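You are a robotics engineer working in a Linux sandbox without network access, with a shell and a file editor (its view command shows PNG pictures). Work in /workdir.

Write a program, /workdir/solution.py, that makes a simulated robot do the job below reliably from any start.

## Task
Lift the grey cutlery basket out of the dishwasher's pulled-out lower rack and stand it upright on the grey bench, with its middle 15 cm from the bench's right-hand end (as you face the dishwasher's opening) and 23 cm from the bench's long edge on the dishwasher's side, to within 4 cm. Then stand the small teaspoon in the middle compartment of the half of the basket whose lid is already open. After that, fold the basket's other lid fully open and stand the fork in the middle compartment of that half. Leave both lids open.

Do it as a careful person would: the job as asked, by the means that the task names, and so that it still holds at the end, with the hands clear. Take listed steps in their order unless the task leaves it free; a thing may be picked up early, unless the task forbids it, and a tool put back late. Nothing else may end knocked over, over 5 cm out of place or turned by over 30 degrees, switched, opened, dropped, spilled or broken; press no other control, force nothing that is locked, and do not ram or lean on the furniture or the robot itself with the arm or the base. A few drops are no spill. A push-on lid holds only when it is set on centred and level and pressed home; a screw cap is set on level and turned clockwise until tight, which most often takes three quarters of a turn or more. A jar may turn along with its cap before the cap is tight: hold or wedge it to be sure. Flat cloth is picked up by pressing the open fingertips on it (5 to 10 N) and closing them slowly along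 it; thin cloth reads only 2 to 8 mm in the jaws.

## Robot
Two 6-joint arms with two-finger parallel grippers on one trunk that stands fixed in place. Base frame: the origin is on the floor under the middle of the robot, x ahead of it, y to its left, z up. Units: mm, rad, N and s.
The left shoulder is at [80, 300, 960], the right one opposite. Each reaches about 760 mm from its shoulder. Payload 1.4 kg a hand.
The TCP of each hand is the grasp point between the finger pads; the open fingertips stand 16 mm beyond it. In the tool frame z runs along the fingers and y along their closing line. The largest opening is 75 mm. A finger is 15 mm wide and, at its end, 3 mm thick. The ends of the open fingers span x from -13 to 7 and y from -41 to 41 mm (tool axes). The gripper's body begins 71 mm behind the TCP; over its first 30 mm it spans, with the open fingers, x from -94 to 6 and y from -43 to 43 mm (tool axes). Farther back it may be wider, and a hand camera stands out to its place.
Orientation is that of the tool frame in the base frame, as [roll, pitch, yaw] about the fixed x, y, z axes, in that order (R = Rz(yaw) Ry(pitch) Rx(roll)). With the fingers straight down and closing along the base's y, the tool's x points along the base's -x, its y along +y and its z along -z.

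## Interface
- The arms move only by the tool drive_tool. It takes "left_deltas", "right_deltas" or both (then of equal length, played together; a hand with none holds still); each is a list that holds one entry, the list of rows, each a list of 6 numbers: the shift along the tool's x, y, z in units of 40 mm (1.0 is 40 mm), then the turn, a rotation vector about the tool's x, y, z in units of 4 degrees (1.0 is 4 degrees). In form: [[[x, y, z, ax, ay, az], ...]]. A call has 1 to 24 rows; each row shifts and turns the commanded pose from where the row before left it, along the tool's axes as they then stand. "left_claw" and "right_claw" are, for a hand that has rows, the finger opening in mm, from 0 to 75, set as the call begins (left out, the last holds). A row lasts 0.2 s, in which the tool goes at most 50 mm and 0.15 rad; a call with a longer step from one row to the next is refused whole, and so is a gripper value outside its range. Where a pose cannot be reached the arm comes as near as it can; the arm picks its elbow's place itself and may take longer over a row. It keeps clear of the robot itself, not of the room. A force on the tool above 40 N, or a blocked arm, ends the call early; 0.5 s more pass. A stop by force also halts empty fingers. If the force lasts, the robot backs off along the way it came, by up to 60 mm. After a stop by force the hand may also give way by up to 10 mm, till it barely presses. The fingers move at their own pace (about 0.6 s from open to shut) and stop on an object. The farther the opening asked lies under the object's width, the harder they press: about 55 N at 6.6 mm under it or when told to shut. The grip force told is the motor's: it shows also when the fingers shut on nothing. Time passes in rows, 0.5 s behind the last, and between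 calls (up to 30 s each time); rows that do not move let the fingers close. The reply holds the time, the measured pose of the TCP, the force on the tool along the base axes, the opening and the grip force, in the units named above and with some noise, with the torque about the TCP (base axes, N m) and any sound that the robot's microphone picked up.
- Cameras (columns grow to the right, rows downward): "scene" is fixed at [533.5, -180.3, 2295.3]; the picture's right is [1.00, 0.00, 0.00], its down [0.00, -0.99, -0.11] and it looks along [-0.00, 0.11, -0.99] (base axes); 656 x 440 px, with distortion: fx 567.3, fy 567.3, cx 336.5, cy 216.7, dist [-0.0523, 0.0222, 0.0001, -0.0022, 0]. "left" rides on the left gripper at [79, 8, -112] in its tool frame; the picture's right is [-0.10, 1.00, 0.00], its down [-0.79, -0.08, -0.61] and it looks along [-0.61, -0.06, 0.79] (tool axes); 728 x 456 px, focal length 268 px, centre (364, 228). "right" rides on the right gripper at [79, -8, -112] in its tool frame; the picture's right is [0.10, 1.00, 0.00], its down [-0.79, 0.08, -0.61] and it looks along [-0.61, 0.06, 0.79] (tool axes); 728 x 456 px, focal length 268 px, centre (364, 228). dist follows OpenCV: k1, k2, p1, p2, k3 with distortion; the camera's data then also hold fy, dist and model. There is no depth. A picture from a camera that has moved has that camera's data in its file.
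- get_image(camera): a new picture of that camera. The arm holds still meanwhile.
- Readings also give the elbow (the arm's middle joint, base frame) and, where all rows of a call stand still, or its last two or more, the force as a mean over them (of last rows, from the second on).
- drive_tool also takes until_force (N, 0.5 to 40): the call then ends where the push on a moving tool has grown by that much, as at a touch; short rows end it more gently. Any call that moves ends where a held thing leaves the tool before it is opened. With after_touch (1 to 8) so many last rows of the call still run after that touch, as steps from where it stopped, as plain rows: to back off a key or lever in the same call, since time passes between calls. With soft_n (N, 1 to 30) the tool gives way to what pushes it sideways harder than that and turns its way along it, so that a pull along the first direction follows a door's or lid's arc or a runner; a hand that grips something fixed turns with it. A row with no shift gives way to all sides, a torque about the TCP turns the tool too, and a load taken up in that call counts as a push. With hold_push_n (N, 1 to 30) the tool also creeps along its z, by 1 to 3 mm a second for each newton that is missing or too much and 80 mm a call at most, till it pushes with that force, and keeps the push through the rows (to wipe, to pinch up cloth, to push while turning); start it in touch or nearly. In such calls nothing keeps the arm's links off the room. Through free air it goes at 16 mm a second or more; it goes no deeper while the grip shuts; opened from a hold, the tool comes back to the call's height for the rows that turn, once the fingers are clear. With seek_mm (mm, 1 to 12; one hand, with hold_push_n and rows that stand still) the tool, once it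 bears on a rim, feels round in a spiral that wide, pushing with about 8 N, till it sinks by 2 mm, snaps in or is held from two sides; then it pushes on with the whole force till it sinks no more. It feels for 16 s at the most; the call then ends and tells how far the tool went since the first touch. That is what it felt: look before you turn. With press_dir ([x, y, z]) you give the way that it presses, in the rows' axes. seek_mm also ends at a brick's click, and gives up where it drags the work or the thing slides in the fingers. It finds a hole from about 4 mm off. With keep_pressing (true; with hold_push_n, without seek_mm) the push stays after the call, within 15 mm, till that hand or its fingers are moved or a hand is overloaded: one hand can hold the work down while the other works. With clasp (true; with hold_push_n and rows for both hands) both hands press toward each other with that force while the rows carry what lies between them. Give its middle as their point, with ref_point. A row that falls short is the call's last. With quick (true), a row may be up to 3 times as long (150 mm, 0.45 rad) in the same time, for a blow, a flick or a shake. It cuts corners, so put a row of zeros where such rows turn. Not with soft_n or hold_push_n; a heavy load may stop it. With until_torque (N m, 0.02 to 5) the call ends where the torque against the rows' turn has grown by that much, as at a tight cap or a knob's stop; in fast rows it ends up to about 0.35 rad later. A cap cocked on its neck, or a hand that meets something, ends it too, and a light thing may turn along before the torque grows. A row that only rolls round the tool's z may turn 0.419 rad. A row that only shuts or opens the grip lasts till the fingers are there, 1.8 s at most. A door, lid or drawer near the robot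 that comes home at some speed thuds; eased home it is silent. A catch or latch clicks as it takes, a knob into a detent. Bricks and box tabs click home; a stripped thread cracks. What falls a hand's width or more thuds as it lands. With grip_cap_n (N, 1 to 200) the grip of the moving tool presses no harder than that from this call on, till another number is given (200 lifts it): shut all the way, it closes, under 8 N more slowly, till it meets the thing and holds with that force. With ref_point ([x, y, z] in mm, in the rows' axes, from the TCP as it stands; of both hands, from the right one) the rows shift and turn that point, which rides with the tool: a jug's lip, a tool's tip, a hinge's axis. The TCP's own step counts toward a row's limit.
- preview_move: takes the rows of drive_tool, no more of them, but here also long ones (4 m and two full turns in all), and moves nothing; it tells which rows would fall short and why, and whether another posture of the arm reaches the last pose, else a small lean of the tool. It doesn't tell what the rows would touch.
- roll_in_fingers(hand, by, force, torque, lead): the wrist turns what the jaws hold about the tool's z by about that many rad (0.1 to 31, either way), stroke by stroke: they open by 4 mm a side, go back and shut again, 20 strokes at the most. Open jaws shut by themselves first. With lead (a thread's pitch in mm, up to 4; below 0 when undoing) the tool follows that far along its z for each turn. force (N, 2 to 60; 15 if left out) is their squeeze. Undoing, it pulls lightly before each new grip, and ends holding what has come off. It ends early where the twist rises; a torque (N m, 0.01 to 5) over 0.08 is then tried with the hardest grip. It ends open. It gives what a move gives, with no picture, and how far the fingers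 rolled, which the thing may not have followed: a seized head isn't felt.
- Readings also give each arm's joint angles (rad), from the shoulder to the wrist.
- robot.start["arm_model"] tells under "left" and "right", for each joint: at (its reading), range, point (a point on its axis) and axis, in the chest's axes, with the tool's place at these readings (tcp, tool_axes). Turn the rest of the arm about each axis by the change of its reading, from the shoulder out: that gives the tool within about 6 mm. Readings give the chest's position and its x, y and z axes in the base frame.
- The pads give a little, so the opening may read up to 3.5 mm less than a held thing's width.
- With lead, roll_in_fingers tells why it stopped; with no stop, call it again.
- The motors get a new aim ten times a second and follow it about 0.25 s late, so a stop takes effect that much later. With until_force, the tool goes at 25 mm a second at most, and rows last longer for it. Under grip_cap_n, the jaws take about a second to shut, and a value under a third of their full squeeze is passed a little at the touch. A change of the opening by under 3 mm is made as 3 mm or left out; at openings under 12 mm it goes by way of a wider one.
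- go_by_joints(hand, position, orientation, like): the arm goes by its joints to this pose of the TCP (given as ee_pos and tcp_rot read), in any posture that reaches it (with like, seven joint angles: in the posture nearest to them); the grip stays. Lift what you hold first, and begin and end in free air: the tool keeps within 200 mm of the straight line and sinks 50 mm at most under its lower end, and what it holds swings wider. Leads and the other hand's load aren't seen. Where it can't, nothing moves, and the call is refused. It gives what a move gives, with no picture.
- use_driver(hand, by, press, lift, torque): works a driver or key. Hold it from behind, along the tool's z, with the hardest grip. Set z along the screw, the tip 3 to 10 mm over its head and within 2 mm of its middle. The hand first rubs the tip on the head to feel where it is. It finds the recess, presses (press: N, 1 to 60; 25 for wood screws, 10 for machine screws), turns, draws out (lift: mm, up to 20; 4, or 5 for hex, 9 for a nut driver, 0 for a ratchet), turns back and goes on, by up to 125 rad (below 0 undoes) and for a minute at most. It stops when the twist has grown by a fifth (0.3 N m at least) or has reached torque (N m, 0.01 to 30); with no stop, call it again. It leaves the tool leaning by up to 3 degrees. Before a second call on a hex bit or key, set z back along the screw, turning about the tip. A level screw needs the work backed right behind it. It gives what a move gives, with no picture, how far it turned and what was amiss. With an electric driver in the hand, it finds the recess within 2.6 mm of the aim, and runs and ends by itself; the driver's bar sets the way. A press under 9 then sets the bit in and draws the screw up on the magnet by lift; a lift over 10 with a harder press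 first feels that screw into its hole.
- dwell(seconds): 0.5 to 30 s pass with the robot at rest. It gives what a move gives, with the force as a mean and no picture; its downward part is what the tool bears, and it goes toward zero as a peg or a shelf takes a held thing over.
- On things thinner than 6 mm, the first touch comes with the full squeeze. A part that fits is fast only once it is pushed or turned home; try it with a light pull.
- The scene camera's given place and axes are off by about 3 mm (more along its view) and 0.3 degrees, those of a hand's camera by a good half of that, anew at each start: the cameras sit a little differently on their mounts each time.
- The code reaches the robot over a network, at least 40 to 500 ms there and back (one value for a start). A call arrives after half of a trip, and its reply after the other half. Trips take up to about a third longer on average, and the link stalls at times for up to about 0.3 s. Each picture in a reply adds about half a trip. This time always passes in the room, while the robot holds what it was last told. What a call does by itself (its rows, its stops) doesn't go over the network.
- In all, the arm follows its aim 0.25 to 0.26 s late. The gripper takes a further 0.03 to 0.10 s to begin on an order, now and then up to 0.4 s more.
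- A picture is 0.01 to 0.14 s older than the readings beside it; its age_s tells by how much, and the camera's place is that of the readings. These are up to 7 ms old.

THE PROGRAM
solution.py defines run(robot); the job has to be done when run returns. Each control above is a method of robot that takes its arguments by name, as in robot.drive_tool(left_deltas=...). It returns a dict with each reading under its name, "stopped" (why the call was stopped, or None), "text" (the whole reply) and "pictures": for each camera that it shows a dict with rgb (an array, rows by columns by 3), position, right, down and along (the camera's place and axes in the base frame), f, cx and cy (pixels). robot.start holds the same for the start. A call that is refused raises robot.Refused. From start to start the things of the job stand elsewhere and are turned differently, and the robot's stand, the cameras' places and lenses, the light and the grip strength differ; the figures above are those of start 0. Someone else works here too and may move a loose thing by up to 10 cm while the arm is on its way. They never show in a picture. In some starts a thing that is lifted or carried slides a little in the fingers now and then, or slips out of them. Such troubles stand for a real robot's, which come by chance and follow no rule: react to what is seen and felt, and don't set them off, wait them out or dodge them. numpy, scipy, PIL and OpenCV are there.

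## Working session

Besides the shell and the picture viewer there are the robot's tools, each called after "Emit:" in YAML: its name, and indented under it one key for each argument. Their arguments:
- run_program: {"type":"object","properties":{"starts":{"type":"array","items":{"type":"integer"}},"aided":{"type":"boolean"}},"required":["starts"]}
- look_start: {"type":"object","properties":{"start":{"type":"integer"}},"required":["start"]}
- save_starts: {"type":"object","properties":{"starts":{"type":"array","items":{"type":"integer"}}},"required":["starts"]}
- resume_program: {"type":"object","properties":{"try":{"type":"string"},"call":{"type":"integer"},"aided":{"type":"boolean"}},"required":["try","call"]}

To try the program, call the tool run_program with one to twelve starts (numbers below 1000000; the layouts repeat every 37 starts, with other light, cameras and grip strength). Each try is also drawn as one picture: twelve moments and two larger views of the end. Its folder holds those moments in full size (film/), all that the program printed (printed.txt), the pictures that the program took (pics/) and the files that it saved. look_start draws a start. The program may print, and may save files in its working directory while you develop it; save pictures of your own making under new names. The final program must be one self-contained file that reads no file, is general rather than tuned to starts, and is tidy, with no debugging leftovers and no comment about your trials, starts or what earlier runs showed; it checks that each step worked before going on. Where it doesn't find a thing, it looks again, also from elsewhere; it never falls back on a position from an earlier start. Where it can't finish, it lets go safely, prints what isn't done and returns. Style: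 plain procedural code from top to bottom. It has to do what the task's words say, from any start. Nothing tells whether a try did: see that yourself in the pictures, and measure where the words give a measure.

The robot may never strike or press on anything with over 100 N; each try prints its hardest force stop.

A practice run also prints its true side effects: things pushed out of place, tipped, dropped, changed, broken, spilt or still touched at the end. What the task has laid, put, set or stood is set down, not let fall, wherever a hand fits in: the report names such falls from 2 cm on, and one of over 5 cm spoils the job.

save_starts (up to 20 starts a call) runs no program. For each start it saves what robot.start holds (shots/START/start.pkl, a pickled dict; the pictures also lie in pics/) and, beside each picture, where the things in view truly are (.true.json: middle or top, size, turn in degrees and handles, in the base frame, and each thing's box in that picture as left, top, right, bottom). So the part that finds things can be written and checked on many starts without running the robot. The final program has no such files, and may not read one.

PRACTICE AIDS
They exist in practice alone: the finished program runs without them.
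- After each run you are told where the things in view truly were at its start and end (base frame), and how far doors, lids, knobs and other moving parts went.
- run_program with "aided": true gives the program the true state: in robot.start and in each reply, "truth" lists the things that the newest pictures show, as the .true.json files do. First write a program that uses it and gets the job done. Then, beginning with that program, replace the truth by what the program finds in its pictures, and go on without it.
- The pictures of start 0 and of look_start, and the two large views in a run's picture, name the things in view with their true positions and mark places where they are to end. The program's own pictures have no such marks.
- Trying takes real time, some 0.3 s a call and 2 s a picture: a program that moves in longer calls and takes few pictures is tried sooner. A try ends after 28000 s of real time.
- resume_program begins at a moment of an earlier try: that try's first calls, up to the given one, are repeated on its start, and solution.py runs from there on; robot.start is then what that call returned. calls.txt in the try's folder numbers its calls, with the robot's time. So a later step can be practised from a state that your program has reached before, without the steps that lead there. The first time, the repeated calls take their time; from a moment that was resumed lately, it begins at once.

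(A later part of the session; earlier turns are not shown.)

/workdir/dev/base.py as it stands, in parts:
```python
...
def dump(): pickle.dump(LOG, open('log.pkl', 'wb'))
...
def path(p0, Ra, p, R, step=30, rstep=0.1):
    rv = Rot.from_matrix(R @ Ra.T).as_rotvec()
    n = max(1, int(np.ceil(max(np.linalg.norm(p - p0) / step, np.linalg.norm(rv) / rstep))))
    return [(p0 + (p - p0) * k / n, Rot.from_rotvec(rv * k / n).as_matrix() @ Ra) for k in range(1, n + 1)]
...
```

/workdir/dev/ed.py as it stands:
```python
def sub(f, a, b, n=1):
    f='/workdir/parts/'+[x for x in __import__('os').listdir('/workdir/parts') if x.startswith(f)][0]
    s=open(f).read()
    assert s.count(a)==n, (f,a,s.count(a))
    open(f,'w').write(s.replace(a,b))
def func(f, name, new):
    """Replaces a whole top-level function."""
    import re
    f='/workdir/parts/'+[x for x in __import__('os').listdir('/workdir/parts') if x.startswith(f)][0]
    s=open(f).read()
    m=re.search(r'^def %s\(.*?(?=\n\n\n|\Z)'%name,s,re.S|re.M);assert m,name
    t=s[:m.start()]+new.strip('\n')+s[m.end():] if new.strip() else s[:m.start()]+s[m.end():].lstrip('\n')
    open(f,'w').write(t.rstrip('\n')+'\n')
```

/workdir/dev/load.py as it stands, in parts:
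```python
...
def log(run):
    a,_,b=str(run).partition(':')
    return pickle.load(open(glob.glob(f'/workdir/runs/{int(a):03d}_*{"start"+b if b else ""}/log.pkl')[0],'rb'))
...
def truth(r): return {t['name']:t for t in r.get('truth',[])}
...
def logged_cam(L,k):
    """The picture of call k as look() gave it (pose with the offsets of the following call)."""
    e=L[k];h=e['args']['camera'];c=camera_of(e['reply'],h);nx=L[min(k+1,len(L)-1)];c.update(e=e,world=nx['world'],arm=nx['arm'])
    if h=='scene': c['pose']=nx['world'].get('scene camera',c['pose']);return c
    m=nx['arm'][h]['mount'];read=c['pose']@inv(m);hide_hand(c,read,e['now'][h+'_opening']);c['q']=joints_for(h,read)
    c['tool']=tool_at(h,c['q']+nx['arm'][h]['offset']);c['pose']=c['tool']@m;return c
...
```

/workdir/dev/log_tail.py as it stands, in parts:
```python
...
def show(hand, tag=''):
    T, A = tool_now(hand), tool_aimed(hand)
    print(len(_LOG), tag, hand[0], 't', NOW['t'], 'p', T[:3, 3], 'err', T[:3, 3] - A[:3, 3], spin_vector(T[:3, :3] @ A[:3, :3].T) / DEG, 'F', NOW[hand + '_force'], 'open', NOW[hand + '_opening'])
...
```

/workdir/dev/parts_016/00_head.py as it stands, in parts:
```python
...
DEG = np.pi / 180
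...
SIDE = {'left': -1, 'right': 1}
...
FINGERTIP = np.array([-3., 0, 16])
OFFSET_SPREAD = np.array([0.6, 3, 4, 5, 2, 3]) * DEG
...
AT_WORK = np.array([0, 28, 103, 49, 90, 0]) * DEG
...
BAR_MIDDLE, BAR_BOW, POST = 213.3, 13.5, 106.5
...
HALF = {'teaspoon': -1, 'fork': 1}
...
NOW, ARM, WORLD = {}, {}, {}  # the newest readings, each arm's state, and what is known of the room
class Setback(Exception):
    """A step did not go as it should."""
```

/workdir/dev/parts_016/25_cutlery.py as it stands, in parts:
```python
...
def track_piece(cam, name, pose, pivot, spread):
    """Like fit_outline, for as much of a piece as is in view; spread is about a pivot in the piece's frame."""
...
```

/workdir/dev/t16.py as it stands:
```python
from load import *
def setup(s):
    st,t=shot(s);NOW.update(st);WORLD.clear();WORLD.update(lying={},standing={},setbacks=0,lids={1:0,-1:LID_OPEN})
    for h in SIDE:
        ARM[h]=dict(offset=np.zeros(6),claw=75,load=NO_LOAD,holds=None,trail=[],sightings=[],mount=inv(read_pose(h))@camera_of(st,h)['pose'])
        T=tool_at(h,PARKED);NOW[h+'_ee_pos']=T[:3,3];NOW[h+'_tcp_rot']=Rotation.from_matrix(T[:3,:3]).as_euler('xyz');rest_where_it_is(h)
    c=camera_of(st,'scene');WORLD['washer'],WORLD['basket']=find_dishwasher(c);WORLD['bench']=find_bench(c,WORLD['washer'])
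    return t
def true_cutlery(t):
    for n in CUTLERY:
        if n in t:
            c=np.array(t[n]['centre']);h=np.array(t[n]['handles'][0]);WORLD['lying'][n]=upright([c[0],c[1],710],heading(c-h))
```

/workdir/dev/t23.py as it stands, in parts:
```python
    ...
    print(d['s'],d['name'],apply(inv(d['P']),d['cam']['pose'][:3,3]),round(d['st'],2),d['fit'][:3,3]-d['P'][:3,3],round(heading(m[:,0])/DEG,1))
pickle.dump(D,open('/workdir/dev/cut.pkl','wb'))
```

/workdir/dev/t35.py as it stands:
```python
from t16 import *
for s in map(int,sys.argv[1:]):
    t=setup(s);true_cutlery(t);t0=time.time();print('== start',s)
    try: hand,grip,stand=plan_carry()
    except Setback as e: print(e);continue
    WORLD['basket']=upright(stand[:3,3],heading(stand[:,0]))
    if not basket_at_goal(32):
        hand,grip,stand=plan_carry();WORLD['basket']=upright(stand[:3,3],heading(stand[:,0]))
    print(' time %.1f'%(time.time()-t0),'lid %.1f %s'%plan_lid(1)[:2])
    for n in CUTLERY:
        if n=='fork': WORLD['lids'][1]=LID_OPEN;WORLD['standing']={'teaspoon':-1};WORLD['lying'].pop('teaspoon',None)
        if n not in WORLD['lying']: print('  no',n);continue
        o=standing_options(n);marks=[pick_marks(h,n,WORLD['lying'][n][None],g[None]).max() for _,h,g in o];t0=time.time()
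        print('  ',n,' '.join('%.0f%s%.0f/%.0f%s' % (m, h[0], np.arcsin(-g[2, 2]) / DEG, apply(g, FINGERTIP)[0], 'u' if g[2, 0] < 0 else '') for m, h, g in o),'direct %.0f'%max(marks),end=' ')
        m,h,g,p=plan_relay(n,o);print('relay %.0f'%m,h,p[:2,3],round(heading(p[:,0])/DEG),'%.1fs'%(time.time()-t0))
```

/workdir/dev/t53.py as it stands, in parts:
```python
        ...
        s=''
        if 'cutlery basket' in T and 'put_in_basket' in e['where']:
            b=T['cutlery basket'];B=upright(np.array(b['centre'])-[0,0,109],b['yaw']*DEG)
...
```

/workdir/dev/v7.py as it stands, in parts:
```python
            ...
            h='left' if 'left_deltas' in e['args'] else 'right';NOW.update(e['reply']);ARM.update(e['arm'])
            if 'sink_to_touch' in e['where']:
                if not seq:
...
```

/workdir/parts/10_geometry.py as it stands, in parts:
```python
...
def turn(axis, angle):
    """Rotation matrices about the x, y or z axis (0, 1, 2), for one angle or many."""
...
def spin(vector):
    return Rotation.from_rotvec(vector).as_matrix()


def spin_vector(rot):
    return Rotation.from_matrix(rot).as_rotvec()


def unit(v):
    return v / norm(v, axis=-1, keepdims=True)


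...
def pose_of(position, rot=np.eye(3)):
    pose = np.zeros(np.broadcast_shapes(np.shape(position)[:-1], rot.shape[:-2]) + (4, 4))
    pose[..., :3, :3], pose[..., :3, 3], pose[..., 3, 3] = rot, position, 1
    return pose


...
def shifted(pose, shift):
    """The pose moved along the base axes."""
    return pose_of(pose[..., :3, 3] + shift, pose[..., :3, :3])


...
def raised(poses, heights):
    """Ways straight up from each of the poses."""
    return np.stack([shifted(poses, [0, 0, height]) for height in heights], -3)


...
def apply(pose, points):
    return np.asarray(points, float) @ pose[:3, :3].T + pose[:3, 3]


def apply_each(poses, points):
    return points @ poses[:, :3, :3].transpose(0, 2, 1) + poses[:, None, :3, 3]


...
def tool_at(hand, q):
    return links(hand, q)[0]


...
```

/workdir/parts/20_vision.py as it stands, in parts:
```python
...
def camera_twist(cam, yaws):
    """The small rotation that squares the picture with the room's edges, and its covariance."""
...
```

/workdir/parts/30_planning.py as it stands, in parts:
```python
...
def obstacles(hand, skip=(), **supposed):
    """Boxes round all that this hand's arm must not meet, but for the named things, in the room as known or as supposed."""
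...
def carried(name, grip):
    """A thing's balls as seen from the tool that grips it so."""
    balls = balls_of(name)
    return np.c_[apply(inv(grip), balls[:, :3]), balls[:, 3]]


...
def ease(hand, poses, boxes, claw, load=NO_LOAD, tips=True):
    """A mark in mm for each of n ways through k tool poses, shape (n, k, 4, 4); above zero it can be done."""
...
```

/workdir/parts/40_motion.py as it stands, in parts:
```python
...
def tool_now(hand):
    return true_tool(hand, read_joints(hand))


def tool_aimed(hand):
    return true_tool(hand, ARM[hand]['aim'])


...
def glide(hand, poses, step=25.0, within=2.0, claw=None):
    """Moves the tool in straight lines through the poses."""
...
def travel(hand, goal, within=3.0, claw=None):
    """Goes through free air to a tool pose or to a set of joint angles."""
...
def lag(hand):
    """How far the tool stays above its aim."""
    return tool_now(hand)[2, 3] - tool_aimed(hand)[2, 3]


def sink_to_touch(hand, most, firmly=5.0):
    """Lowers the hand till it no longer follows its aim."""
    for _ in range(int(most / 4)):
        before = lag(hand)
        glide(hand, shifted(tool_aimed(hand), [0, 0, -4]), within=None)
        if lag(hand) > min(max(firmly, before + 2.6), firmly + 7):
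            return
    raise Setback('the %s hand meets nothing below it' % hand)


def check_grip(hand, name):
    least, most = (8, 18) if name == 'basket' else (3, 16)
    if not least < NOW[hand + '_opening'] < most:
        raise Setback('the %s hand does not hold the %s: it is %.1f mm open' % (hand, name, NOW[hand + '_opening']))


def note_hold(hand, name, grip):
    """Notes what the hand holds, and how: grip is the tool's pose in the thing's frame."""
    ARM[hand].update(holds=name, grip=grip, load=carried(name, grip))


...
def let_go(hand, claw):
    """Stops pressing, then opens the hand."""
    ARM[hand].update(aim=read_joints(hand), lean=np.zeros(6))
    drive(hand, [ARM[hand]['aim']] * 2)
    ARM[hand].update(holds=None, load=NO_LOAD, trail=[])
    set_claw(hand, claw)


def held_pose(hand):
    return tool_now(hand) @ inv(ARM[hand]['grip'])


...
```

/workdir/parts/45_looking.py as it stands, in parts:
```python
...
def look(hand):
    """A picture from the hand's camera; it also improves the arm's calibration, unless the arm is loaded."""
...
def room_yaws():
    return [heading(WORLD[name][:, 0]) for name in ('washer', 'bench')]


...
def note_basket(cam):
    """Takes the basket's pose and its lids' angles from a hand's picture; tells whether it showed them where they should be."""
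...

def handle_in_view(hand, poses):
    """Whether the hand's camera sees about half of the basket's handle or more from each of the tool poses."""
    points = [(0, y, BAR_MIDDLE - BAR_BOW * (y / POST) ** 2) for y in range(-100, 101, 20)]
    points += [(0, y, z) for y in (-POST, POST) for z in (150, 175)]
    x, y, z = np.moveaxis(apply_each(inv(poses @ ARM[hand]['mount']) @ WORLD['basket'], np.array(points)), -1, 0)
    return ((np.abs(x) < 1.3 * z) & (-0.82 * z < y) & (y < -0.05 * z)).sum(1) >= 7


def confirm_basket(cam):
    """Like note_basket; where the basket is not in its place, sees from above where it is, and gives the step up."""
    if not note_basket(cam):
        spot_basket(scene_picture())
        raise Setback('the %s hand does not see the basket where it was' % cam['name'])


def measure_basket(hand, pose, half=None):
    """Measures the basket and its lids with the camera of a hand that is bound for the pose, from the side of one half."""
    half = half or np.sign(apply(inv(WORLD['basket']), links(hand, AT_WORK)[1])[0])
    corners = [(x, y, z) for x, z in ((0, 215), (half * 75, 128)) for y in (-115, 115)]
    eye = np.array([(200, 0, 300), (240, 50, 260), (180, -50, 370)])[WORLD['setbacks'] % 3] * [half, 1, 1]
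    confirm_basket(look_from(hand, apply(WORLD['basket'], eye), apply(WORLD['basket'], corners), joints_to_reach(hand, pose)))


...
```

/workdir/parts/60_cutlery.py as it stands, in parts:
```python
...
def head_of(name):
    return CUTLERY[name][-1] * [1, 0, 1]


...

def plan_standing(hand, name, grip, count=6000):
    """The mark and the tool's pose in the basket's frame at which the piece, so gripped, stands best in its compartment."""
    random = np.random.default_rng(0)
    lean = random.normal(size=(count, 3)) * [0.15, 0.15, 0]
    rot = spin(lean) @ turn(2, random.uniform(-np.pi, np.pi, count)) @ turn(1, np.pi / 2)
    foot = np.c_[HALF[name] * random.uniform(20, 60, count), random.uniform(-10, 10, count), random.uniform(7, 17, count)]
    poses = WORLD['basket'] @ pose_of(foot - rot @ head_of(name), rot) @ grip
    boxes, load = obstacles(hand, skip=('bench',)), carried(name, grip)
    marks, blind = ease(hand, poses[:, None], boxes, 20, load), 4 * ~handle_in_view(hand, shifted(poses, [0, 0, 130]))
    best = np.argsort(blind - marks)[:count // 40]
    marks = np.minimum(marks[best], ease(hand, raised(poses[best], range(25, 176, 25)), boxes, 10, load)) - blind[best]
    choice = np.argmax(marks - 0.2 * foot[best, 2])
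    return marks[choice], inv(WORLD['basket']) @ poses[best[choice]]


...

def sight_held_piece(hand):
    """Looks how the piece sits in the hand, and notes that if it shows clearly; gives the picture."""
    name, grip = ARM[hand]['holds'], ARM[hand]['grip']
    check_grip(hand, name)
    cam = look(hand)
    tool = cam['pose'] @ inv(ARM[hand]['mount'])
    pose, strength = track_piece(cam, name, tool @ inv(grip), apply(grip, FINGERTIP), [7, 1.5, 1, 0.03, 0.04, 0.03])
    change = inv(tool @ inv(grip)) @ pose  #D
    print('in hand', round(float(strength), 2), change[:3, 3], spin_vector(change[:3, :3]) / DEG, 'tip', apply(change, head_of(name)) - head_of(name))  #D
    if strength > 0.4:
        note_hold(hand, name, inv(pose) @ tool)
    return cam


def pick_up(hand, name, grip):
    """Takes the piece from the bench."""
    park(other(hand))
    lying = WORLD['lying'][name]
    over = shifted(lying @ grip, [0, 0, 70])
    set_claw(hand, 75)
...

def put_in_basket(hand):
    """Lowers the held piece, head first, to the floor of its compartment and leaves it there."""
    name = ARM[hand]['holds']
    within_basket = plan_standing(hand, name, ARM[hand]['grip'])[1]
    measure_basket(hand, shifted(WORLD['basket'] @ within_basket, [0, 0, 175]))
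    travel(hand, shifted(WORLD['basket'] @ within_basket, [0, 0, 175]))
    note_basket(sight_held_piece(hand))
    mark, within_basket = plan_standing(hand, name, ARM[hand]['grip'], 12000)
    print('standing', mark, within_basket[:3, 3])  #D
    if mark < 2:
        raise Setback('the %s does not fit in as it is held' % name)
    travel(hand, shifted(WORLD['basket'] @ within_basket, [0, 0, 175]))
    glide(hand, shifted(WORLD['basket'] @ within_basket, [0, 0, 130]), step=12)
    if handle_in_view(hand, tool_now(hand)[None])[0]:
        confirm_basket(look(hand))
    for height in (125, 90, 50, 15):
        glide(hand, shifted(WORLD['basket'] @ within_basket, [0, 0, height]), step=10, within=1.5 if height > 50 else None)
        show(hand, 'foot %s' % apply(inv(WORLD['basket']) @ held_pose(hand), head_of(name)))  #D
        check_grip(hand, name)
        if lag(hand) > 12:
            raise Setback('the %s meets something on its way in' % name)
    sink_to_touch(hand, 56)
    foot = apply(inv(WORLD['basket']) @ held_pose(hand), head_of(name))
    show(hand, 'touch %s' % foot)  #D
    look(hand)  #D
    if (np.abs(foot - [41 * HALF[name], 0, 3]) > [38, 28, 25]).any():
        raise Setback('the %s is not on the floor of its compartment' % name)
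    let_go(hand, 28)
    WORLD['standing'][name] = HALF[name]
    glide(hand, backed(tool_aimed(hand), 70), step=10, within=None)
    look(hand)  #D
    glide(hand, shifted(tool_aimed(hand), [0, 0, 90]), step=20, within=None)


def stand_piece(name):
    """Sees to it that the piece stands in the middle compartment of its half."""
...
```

```bash
cd /workdir && export OMP_NUM_THREADS=1 OPENBLAS_NUM_THREADS=1; cat > dev/t54.py <<'E'
from load import *
import os
def collect(run):
    f='/tmp/obs_%s.pkl'%run
    if os.path.exists(f): return pickle.load(open(f,'rb'))
    st,L=log(run);obs=[];ref=None
    for k,e in enumerate(L[:-1]):
        if e['call']!='get_image': continue
        h=e['args']['camera'];nx=L[k+1];T=truth(e['reply'])
        if h=='scene':
            if e['where'][-2] in('look_from_above',) and 'basket' in nx['world'] and ('find_basket' in e['where'] or 'survey' in e['where']): ref=nx['world']['basket']
            continue
        c=logged_cam(L,k);WORLD.update(nx['world']);twist,doubt=camera_twist(c,room_yaws());o=dict(n=e['n'],h=h,q=c['q'],seen=spin(twist)@c['tool'][:3,:3],w=inv(np.linalg.cholesky(doubt+np.eye(3)*(.25*DEG)**2)),loaded=bool(e['arm'][h]['holds']),where=e['where'][-3])
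        if not np.allclose(nx['world']['basket'],e['world']['basket']) and 'cutlery basket' in T:
            o['basket']=(apply(inv(c['tool'])@nx['world']['basket'],[0,0,BAR_MIDDLE]),apply(ref,[0,0,BAR_MIDDLE]),np.array(T['cutlery basket']['centre'])+[0,0,BAR_MIDDLE-109])
        for n,p in nx['world']['lying'].items():
            if n in T and (n not in e['world']['lying'] or not np.allclose(p,e['world']['lying'][n])) and 'pick_up' in e['where']: o['piece']=(apply(inv(c['tool']),p[:3,3]),np.array(T[n]['centre'])*[1,1,0]+[0,0,710])
        obs.append(o)
    pickle.dump(obs,open(f,'wb'));return obs
def fit(h,S,F,Z,x0,sig):
    q,seen,w=(np.array(c) for c in zip(*S))
    def misfit(x):
        off=x[:6];tw=spin_vector(seen@tool_at(h,q+off)[:,:3,:3].transpose(0,2,1));stray=tool_at(h,AT_WORK+off)[:3,3]-tool_at(h,AT_WORK)[:3,3]
        r=[(w@tw[...,None]).ravel(),off/OFFSET_SPREAD,stray/6,x[6:]/sig[3]]
        r+=[(apply(tool_at(h,qq+off),p)-P-np.r_[x[6:],0])/sig[:3] for qq,p,P in F]
        r+=[(apply(tool_at(h,qq+off),p)[2:]-710)/4 for qq,p in Z]
        return np.concatenate(r)
    return least_squares(misfit,x0,loss='soft_l1',f_scale=1.5).x
if __name__=='__main__':
  for run in sys.argv[1:]:
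    obs=collect(run);print('==',run)
    for h in SIDE:
        res={}
        for mode in ('rot','rot+loaded','pos','pos+z'):
            S=[];F=[];Z=[];x=np.zeros(8);out=[];last=None
            for o in obs:
                if o['h']!=h: continue
                if not o['loaded'] or mode!='rot': S.append((o['q'],o['seen'],o['w']));x=fit(h,S,F,Z,x,np.array([3,3,3,6]))
                T=tool_at(h,o['q']+x[:6])
                if 'basket' in o:
                    p,ref,tr=o['basket'];out.append((o['n'],o['where'][:9],apply(T,p)-tr))
                    if 'pos' in mode: F.append((o['q'],p,ref))
                if 'piece' in o:
                    p,tr=o['piece'];out.append((o['n'],'piece',apply(T,p)-tr))
                    if 'z' in mode: Z.append((o['q'],p))
            res[mode]=out;print(h,mode,x[:6]/DEG,x[6:],'rms',np.sqrt(np.mean([np.square(o[2]) for o in out],0)))
        for rows in zip(*res.values()): print('  ',rows[0][0],'%-10s'%rows[0][1],*['%-20s'%np.round(r[2]).astype(int) for r in rows])
E
(python3 dev/t54.py 17:12 > /tmp/a.txt 2>&1 & python3 dev/t54.py 17:5 17:0 > /tmp/b.txt 2>&1; wait); cat /tmp/a.txt /tmp/b.txt
```

```text
== 17:12
left rot [-0.5  2.8 -3.2  4.5 -1.1 -1.1] [0. 0.] rms [7.1 9.1 6.9]
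left rot+loaded [-0.9  3.1 -3.6  5.2 -1.  -1.8] [0. 0.] rms [6.8 8.2 6.9]
left pos [-0.9  0.7 -0.1  4.1 -1.  -1.8] [-12.2  -0.7] rms [13.5  5.   4.8]
left pos+z [-0.9  0.3  0.4  4.1 -1.  -1.8] [-13.6   0.1] rms [15.3  4.4  4.9]
   53 measure_b  [-3  2 -4]           [-3  2 -4]           [-3  2 -4]           [-3  2 -4]          
   58 piece      [-6 -9  0]           [-6 -9  0]           [ -5 -10   3]        [ -5 -10   3]       
   96 piece      [ -7   1 -11]        [ -7   2 -11]        [-7  2 -6]           [-7  2 -8]          
   119 piece      [ -7   1 -12]        [ -6   1 -12]        [-7  1 -7]           [-7  1 -6]          
   139 measure_b  [-3  6  4]           [-2  6  4]           [-3  7  8]           [-5  7  9]          
   142 put_in_ba  [ -7 -12   7]        [ -6 -11   7]        [ -7 -11   6]        [-11  -8   8]       
   147 stand_pie  [-10 -11   5]        [ -9 -11   5]        [-14  -6   3]        [-18  -3   5]       
   188 piece      [-10  -5  -3]        [-11  -4  -3]        [-21  -2   0]        [-24  -2   3]       
   214 measure_b  [-8 -3 -7]           [-7 -3 -8]           [-18  -1  -7]        [-22   0  -5]       
   219 put_in_ba  [  1 -21   1]        [  2 -19   1]        [-1 -8  0]           [-2 -6  1]          
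   252 piece      [ -9  -4 -10]        [-10  -3  -9]        [-20  -1  -5]        [-22  -1  -4]       
   274 measure_b  [-8 -1 -7]           [-7  0 -8]           [-18   2  -5]        [-21   2  -3]       
   314 piece      [-8 -7 -7]           [-8 -6 -7]           [-22   0  -3]        [-24   0  -2]       
   334 measure_b  [ -8 -13   6]        [ -6 -11   5]        [-15  -3   4]        [-16  -1   4]       
   341 stand_pie  [ -4 -15   1]        [ -2 -12   1]        [-5  3  1]           [-6  5  1]          
   369 measure_b  [-9 -1 -9]           [ -7   2 -10]        [-17   3  -5]        [-18   3  -4]       
right rot [-0.1 -1.   1.2 -1.6 -0.8 -1.6] [0. 0.] rms [2.3 0.5 2. ]
right rot+loaded [-0.1 -1.   1.2 -1.6 -0.8 -1.6] [0. 0.] rms [2.3 0.5 2. ]
right pos [-0.2 -0.9  1.1 -1.6 -0.8 -1.6] [ 0.7 -1.6] rms [2.3 0.5 2.1]
right pos+z [-0.2 -0.9  1.1 -1.6 -0.8 -1.6] [ 0.7 -1.6] rms [2.3 0.5 2.1]
   16 measure_b  [4 1 4]              [4 1 4]              [4 1 4]              [4 1 4]             
   171 measure_b  [1 0 0]              [1 0 0]              [ 0  0 -1]           [ 0  0 -1]          
   183 measure_b  [1 0 0]              [1 0 0]              [1 0 0]              [1 0 0]             
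   365 measure_b  [ 0  0 -1]           [ 0  0 -1]           [ 1  0 -1]           [ 1  0 -1]          
== 17:5
left rot [-0.5  0.6 -0.7  1.  -1.8 -0.3] [0. 0.] rms [4.9 5.9 2.6]
left rot+loaded [-0.6  0.6 -0.7  1.  -1.8 -0.4] [0. 0.] rms [4.5 5.6 2.6]
left pos [-0.7  0.1  0.4  0.5 -1.8 -0.4] [ -2.9 -10.1] rms [5.5 4.8 2.2]
left pos+z [-0.7 -0.4  0.8  0.6 -1.8 -0.4] [-4.5 -8.8] rms [6.4 4.6 2. ]
   52 measure_b  [-6 -7  0]           [-6 -7  0]           [-6 -7  0]           [-6 -7  0]          
   57 piece      [-5 -7 -1]           [-5 -7 -1]           [-6 -5 -1]           [-6 -5 -1]          
   84 piece      [-6 -6 -3]           [-6 -6 -3]           [-7 -5 -2]           [-7 -5 -2]          
   118 piece      [-5 -6 -2]           [-5 -6 -2]           [-6 -5 -1]           [-6 -5  0]          
   148 piece      [-4 -7 -3]           [-4 -7 -3]           [-4 -7 -2]           [-5 -7 -1]          
   177 piece      [-4 -7 -5]           [-4 -7 -5]           [-5 -7 -4]           [-5 -7 -3]          
   198 measure_b  [-6 -3  1]           [-5 -2  1]           [-6 -1  2]           [-7  0  3]          
   200 put_in_ba  [-6 -6  3]           [-4 -5  3]           [-5 -3  2]           [-6 -2  3]          
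   205 stand_pie  [-3 -3  4]           [ 0 -2  3]           [-2  0  2]           [-4  2  3]          
   252 piece      [-4 -6 -2]           [-4 -4 -2]           [-8 -2 -3]           [-10  -1  -4]       
   463 measure_b  [-3 -5 -2]           [-2 -4 -2]           [-4 -4 -2]           [-6 -3  0]          
right rot [ 0.2 -0.2  0.2 -0.3  1.8  4. ] [0. 0.] rms [3.6 6.7 7.3]
right rot+loaded [ 0.2 -0.2  0.2 -0.3  1.8  4. ] [0. 0.] rms [3.6 6.8 7.3]
right pos [ 0.2 -0.3  0.4 -0.4  1.8  4. ] [ 0.7 -6.9] rms [4.  6.8 8.3]
right pos+z [ 0.2  0.9 -0.2 -0.9  1.8  4. ] [ 4.3 -7.3] rms [4.8 6.5 5.1]
   12 measure_b  [ 1 -6  1]           [ 1 -6  1]           [ 1 -6  1]           [ 1 -6  1]          
   234 measure_b  [-1  2  0]           [-1  2  0]           [-1  2  0]           [-1  2  0]          
   247 measure_b  [-1  2  0]           [-1  2  0]           [-3  3  0]           [-3  3  0]          
   286 piece      [-6 -3  9]           [-6 -3  9]           [-6 -3 10]           [-6 -3 10]          
   311 piece      [-9 -8 12]           [-9 -8 12]           [-10  -9  13]        [-9 -8 11]          
   333 piece      [-4 -9 11]           [-4 -9 11]           [-4 -9 12]           [-3 -8  7]          
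   359 piece      [-3 -7 11]           [-3 -7 11]           [-4 -7 12]           [-3 -6  5]          
   386 piece      [ -3 -14  10]        [ -3 -14  10]        [ -4 -14  11]        [ -2 -13   3]       
   411 piece      [  0 -11  10]        [  0 -11  10]        [ -1 -11  12]        [  1 -10   3]       
   431 measure_b  [-1  3 -3]           [-1  3 -3]           [-2  4 -4]           [ 2  2 -2]          
   434 put_in_ba  [1 2 4]              [1 2 5]              [1 2 5]              [6 3 2]             
   438 stand_pie  [1 1 2]              [1 2 3]              [1 2 2]              [5 1 0]             
   459 measure_b  [ 4  5 -4]           [ 4  5 -3]           [ 4  5 -4]           [ 8  7 -5]          
== 17:0
left rot [-0.5 -0.6  0.8 -1.1 -2.5 -1.4] [0. 0.] rms [1.7 1.8 2.4]
left rot+loaded [-1.1 -0.3  0.3 -0.4 -2.3 -2.2] [0. 0.] rms [2.8 2.3 2. ]
left pos [-1.1 -0.1  0.5 -0.8 -2.3 -2.2] [3.3 2.7] rms [2.8 2.2 1.9]
left pos+z [-1.1 -0.2  0.5 -0.7 -2.3 -2.2] [3.  2.9] rms [2.8 2.2 1.8]
   52 measure_b  [-1 -1  1]           [-1 -1  1]           [-1 -1  1]           [-1 -1  1]          
   57 piece      [ 1 -2  4]           [ 1 -2  4]           [ 1 -2  2]           [ 1 -2  2]          
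   79 measure_b  [-2  1  2]           [-2  1  1]           [-2  1  1]           [-1  0  0]          
   81 put_in_ba  [-3 -1  2]           [-3 -1  1]           [-2 -1  0]           [-2 -1  0]          
   86 stand_pie  [-1  2  5]           [1 4 4]              [1 4 3]              [1 3 3]             
   129 piece      [-4 -4 -2]           [-4 -2 -1]           [-4 -2 -3]           [-4 -2 -3]          
   168 piece      [-2 -2  0]           [-3  0  0]           [-3  0 -2]           [-3  0 -2]          
   184 measure_b  [0 2 4]              [1 4 4]              [1 4 2]              [1 4 2]             
   222 piece      [-2 -3 -1]           [-4  0 -1]           [-4  0 -3]           [-4  0 -3]          
   240 measure_b  [-2  1  0]           [ 0  4 -1]           [ 1  3 -3]           [ 0  4 -2]          
   283 piece      [-2 -2 -1]           [-4  2 -1]           [-4  1 -2]           [-5  1 -2]          
   302 measure_b  [ 0 -1  4]           [3 3 3]              [4 2 1]              [3 3 1]             
   339 piece      [-1 -2  0]           [-4  2  0]           [-4  2 -2]           [-4  2 -1]          
   356 measure_b  [ 0 -1  2]           [2 3 1]              [1 3 0]              [1 3 1]             
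   392 piece      [-2 -2  1]           [-4  3  1]           [-4  3 -1]           [-5  3  0]          
   416 measure_b  [ 0 -1  2]           [2 2 2]              [2 2 0]              [2 2 1]             
right rot [ 0.4  1.2 -1.4  2.1  1.4  4.8] [0. 0.] rms [1.8 1.9 2.4]
right rot+loaded [ 0.4  1.2 -1.4  2.1  1.4  4.8] [0. 0.] rms [1.8 1.9 2.4]
right pos [ 0.3  0.8 -0.9  2.   1.3  4.7] [-2.8  0.5] rms [2.9 1.9 2.5]
right pos+z [ 0.3  0.8 -0.9  2.   1.3  4.7] [-2.8  0.5] rms [2.9 1.9 2.5]
   16 measure_b  [ 2 -3  3]           [ 2 -3  3]           [ 2 -3  3]           [ 2 -3  3]          
   112 measure_b  [-2 -1 -2]           [-2 -1 -2]           [-2 -1 -3]           [-2 -1 -3]          
   124 measure_b  [-2  1 -2]           [-2  1 -2]           [-4  1 -2]           [-4  1 -2]          
```

```bash
cd /workdir && python3 - <<'E'
import sys;sys.path.insert(0,'/workdir/dev')
from ed import *
func('45','handle_in_view','''
def handle_in_view(hand, poses):
    """Whether the hand's camera has most of the basket's handle broadside before it from each of the tool poses."""
    bar = np.array([(0, y, BAR_MIDDLE - BAR_BOW * (y / POST) ** 2) for y in range(-100, 101, 20)])
    basket = inv(poses @ ARM[hand]['mount']) @ WORLD['basket']
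    points = apply_each(basket, bar)
    x, y, z = np.moveaxis(points, -1, 0)
    broadside = np.abs(np.sum(unit(points[:, 5]) * basket[:, :3, 1], 1)) < 0.7
    return broadside & (((np.abs(x) < 1.25 * z) & (-0.78 * z < y) & (y < -0.05 * z)).sum(1) >= 8)
''')
func('40','sink_to_touch','''
def sink_to_touch(hand, most, firmly=5.0):
    """Lowers the hand till it no longer follows its aim; at first it may only be friction that holds it."""
    start = tool_now(hand)[2, 3]
    for _ in range(int(most / 4)):
        before = lag(hand)
        glide(hand, shifted(tool_aimed(hand), [0, 0, -4]), within=None)
        if lag(hand) > (min(max(firmly, before + 2.6), 3 * firmly + 1) if tool_now(hand)[2, 3] < start - 4 else 20):
            return
    raise Setback('the %s hand meets nothing below it' % hand)
''')
func('60','plan_standing','''
def poised(name, poses):
    """Tool poses from which the piece goes into the basket: over its half's rim, well away from lid and handle."""
    return shifted(poses, WORLD['basket'][:3, :3] @ [25 * HALF[name], 0, 150])


def plan_standing(hand, name, grip, count=6000):
    """The mark and the tool's pose in the basket's frame at which the piece, so gripped, stands best in its compartment.

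    It counts against a pose if the hand's camera does not see the piece or the basket's handle on the way.
    """
    random = np.random.default_rng(0)
    lean = random.normal(size=(count, 3)) * [0.15, 0.15, 0]
    rot = spin(lean) @ turn(2, random.uniform(-np.pi, np.pi, count)) @ turn(1, np.pi / 2)
    foot = np.c_[HALF[name] * random.uniform(20, 60, count), random.uniform(-10, 10, count), random.uniform(7, 17, count)]
    poses = WORLD['basket'] @ pose_of(foot - rot @ head_of(name), rot) @ grip
    boxes, load = obstacles(hand, skip=('bench',)), carried(name, grip)
    marks, blind = ease(hand, poses[:, None], boxes, 24, load), 5 * ~handle_in_view(hand, poised(name, poses)) + 3 * (grip[2, 0] < 0)
    best = np.argsort(blind - marks)[:count // 40]
    ways = np.concatenate([raised(poses[best], range(25, 126, 25)), poised(name, poses[best, None])], 1)
    marks = np.minimum(marks[best], ease(hand, ways, boxes, 24, load)) - blind[best]
    choice = np.argmax(marks - 0.2 * foot[best, 2])
    return marks[choice], inv(WORLD['basket']) @ poses[best[choice]]
''')
func('60','sight_held_piece','''
def sight_held_piece(hand):
    """Looks how the piece sits in the hand, and notes that if it shows clearly; gives the picture.

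    A tilt toward the camera hardly shows, so it is believed only where it fits much better.
    """
    name, grip = ARM[hand]['holds'], ARM[hand]['grip']
    check_grip(hand, name)
    cam = look(hand)
    tool = cam['pose'] @ inv(ARM[hand]['mount'])
    pose, strength = track_piece(cam, name, tool @ inv(grip), apply(grip, FINGERTIP), [7, 1.5, 0.5, 0.01, 0.004, 0.025])
    tilted, fit = track_piece(cam, name, tool @ inv(grip), apply(grip, FINGERTIP), [10, 1.5, 3, 0.03, 0.1, 0.03])
    for p, s in ((pose, strength), (tilted, fit)):  #D
        change = inv(tool @ inv(grip)) @ p  #D
        print('in hand', round(float(s), 2), change[:3, 3], spin_vector(change[:3, :3]) / DEG, 'tip', apply(change, head_of(name)) - head_of(name))  #D
    if max(strength, fit - 0.15) > 0.4:
        note_hold(hand, name, inv(pose if strength > fit - 0.15 else tilted) @ tool)
    return cam
''')
func('60','put_in_basket','''
def put_in_basket(hand):
    """Lowers the held piece, head first, to the floor of its compartment and leaves it there."""
    name = ARM[hand]['holds']
    within_basket = plan_standing(hand, name, ARM[hand]['grip'])[1]
    measure_basket(hand, poised(name, WORLD['basket'] @ within_basket))
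    travel(hand, poised(name, WORLD['basket'] @ within_basket))
    cam = sight_held_piece(hand)
    if handle_in_view(hand, tool_now(hand)[None])[0]:
        confirm_basket(cam)
    mark, within_basket = plan_standing(hand, name, ARM[hand]['grip'], 12000)
    print('standing', mark, within_basket[:3, 3])  #D
    if mark < -3:
        raise Setback('the %s does not fit in as it is held' % name)
    travel(hand, poised(name, WORLD['basket'] @ within_basket), within=None)
    glide(hand, shifted(WORLD['basket'] @ within_basket, [0, 0, 135]), step=12)
    if handle_in_view(hand, tool_now(hand)[None])[0]:
        note_basket(look(hand))
    for height in (125, 90, 50, 15):
        glide(hand, shifted(WORLD['basket'] @ within_basket, [0, 0, height]), step=10, within=1.5 if height > 50 else None)
        show(hand, 'foot %s' % apply(inv(WORLD['basket']) @ held_pose(hand), head_of(name)))  #D
        check_grip(hand, name)
        if lag(hand) > 12:
            raise Setback('the %s meets something on its way in' % name)
    sink_to_touch(hand, 56)
    foot = apply(inv(WORLD['basket']) @ held_pose(hand), head_of(name))
    show(hand, 'touch %s' % foot)  #D
    look(hand)  #D
    if (np.abs(foot - [41 * HALF[name], 0, 3]) > [38, 28, 25]).any():
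        raise Setback('the %s is not on the floor of its compartment' % name)
    let_go(hand, 24)
    WORLD['standing'][name] = HALF[name]
    glide(hand, shifted(WORLD['basket'] @ within_basket, [0, 0, 125]), step=10, within=None)
    look(hand)  #D
''')
E
export OMP_NUM_THREADS=1 OPENBLAS_NUM_THREADS=1; sed -i 's/if not basket_at_goal(32):/if apart(WORLD["basket"],WORLD["stand"],100)>15:/' dev/t35.py; (python3 dev/t35.py 0 5 1 2 > /tmp/a.txt 2>&1 & python3 dev/t35.py 12 27 16 3 > /tmp/b.txt 2>&1; wait); cat /tmp/a.txt /tmp/b.txt
```

```text
== start 0
stand [316.6 -37.  710. ] 95.10000000000001 worth 8.349151611328125 16.532684326171875 -146.68363979227473 23
carry right [-55.1 -14.8   0. ] -1.0 6.0 [ 324.7 -107.   710. ] 160.1 12.835479736328125
stand [316.6 -37.  710. ] 95.10000000000001 worth 8.349151611328125 16.532684326171875 12.647928665387735 17
carry left [-56.8   5.    0. ] 1.0 8.0 [316.6 -37.  710. ] 95.10000000000001 12.647928665387735
 time 13.0 lid 30.4 left
   teaspoon 10r56/-48 9r64/-48 direct -205 relay 7 left [404.2 183.1] 0 0.0s
   fork 13l56/-72 13l64/-72 13l56/-56 13l64/-56 10l74/-56 direct -34 relay 18 left [284.  302.9] -100 0.4s
== start 5
stand [318.7 -76.6 710. ] 85.00000000000001 worth 8.349151611328125 23.18170166015625 -194.47310300707088 24
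carry right [-55.1 -14.8   0. ] -1.0 6.0 [358.8 -66.7 710. ] 159.9 20.69093446955202
stand [318.7 -76.6 710. ] 85.00000000000001 worth 8.349151611328125 23.18170166015625 13.944704076785635 16
carry left [-56.8  -5.    0. ] 1.0 8.0 [318.7 -76.6 710. ] 85.00000000000001 13.944704076785635
 time 12.4 lid 32.2 left
   teaspoon 10r56/-48 10r64/-48 direct -205 relay 23 left [279.2 183.5] 140 0.1s
   fork 13l56/-72 13l64/-72 13l56/-56 13l64/-56 10l74/-56 direct -22 relay 43 left [319.3 263.4] 100 0.6s
== start 1
stand [307.9 -40.4 710. ] 95.39999999999999 worth 8.349151611328125 15.83578979762069 -155.23331544368972 18
carry right [-55.1 -14.8   0. ] -1.0 6.0 [ 316.1 -114.4  710. ] 160.20000000000002 9.589025303925942
stand [307.9 -40.4 710. ] 95.39999999999999 worth 8.349151611328125 15.83578979762069 8.959594230037489 12
carry left [-56.8   5.    0. ] 1.0 8.0 [307.9 -40.4 710. ] 95.39999999999999 8.959594230037489
 time 10.5 lid 32.7 left
   teaspoon 10r56/-48 9r64/-48 direct -205 relay -104 left [395.1 175.8] 0 0.1s
   fork 13l56/-72 13l64/-72 13l56/-56 13l64/-56 10l48/-56u direct -3 relay 36 left [274.7 295.4] -100 0.5s
== start 2
stand [320.8 -41.7 710. ] 94.80000000000001 worth 8.349151611328125 16.0411376953125 -135.13815763010257 23
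carry right [-53.6 -19.5   0. ] -1.0 8.0 [ 328.6 -111.6  710. ] 159.8 15.730545043945312
stand [320.8 -41.7 710. ] 94.80000000000001 worth 8.349151611328125 16.0411376953125 15.0116679045512 17
carry left [-56.8   5.    0. ] 1.0 8.0 [320.8 -41.7 710. ] 94.80000000000001 15.0116679045512
 time 12.4 lid 30.4 left
   teaspoon 10r56/-48 9r64/-48 direct -32 relay 7 left [369.5 138.2] 0 0.0s
   fork 13l56/-72 13l64/-72 13l56/-56 13l64/-56 10l74/-56 direct -27 relay 31 left [289.9 258.5] -100 0.4s
== start 12
stand [366.7 -90.8 710. ] 85.10000000000001 worth 8.349151611328125 19.441212152132003 -115.83058081294156 19
carry right [-56.8  -5.    0. ] -1.0 6.0 [ 370.9 -164.8  710. ] 160.1 22.5534205239828
stand [366.7 -90.8 710. ] 85.10000000000001 worth 8.349151611328125 19.441212152132003 22.180873995521857 16
carry left [-56.1   9.9   0. ] 1.0 3.0 [366.7 -90.8 710. ] 85.10000000000001 22.180873995521857
 time 12.6 lid 37.7 left
   teaspoon 10r56/-48 10r64/-48 direct -112 relay 13 left [410.4  85.3] -20 0.0s
   fork 13l56/-72 13l64/-72 13l56/-56 13l64/-56 10l74/-56 direct 79 relay 69 left [330.1 245.1] 120 0.3s
== start 27
stand [373.3 -35.8 710. ] 95.00000000000001 worth 8.349151611328125 19.441212152132003 -89.6708358528789 24
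carry right [-56.8   5.    0. ] 1.0 6.0 [377.2 -29.8 710. ] -179.90000000000003 23.01954601226405
stand [373.3 -35.8 710. ] 95.00000000000001 worth 8.349151611328125 19.441212152132003 23.60286293923614 22
carry left [-57.   0.   0.] 1.0 6.0 [373.3 -35.8 710. ] 95.00000000000001 23.60286293923614
 time 15.1 lid 42.4 left
   teaspoon 10r56/-48 9r64/-48 direct -205 relay 2 left [416.9 140.3] 0 0.0s
   fork 13l56/-72 13l64/-72 13l56/-56 13l64/-56 10l74/-56 direct -35 relay 65 left [376.8 220.2] -100 0.4s
== start 16
stand [373. -92. 710.] 84.7 worth 8.349151611328125 19.59765625 -102.5208757398411 19
carry right [-56.8  -5.    0. ] -1.0 6.0 [ 376.9 -122.   710. ] 159.7 22.5039820474203
stand [373. -92. 710.] 84.7 worth 8.349151611328125 19.59765625 25.29998779296875 16
carry left [-57.   0.   0.] 1.0 3.0 [373. -92. 710.] 84.7 25.29998779296875
 time 12.6 lid 36.3 left
   teaspoon 10r56/-48 10r64/-48 direct -194 relay 15 left [418.6 207.8] 0 0.1s
   fork 13l56/-72 13l64/-72 13l56/-56 13l64/-56 direct -205 relay 36 right [338.4 168.2] -120 0.3s
== start 3
stand [314.  -49.9 710. ] 95.2 worth 8.349151611328125 17.559417724609375 -133.73190128757273 24
there is no way to bring the basket to its place
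```

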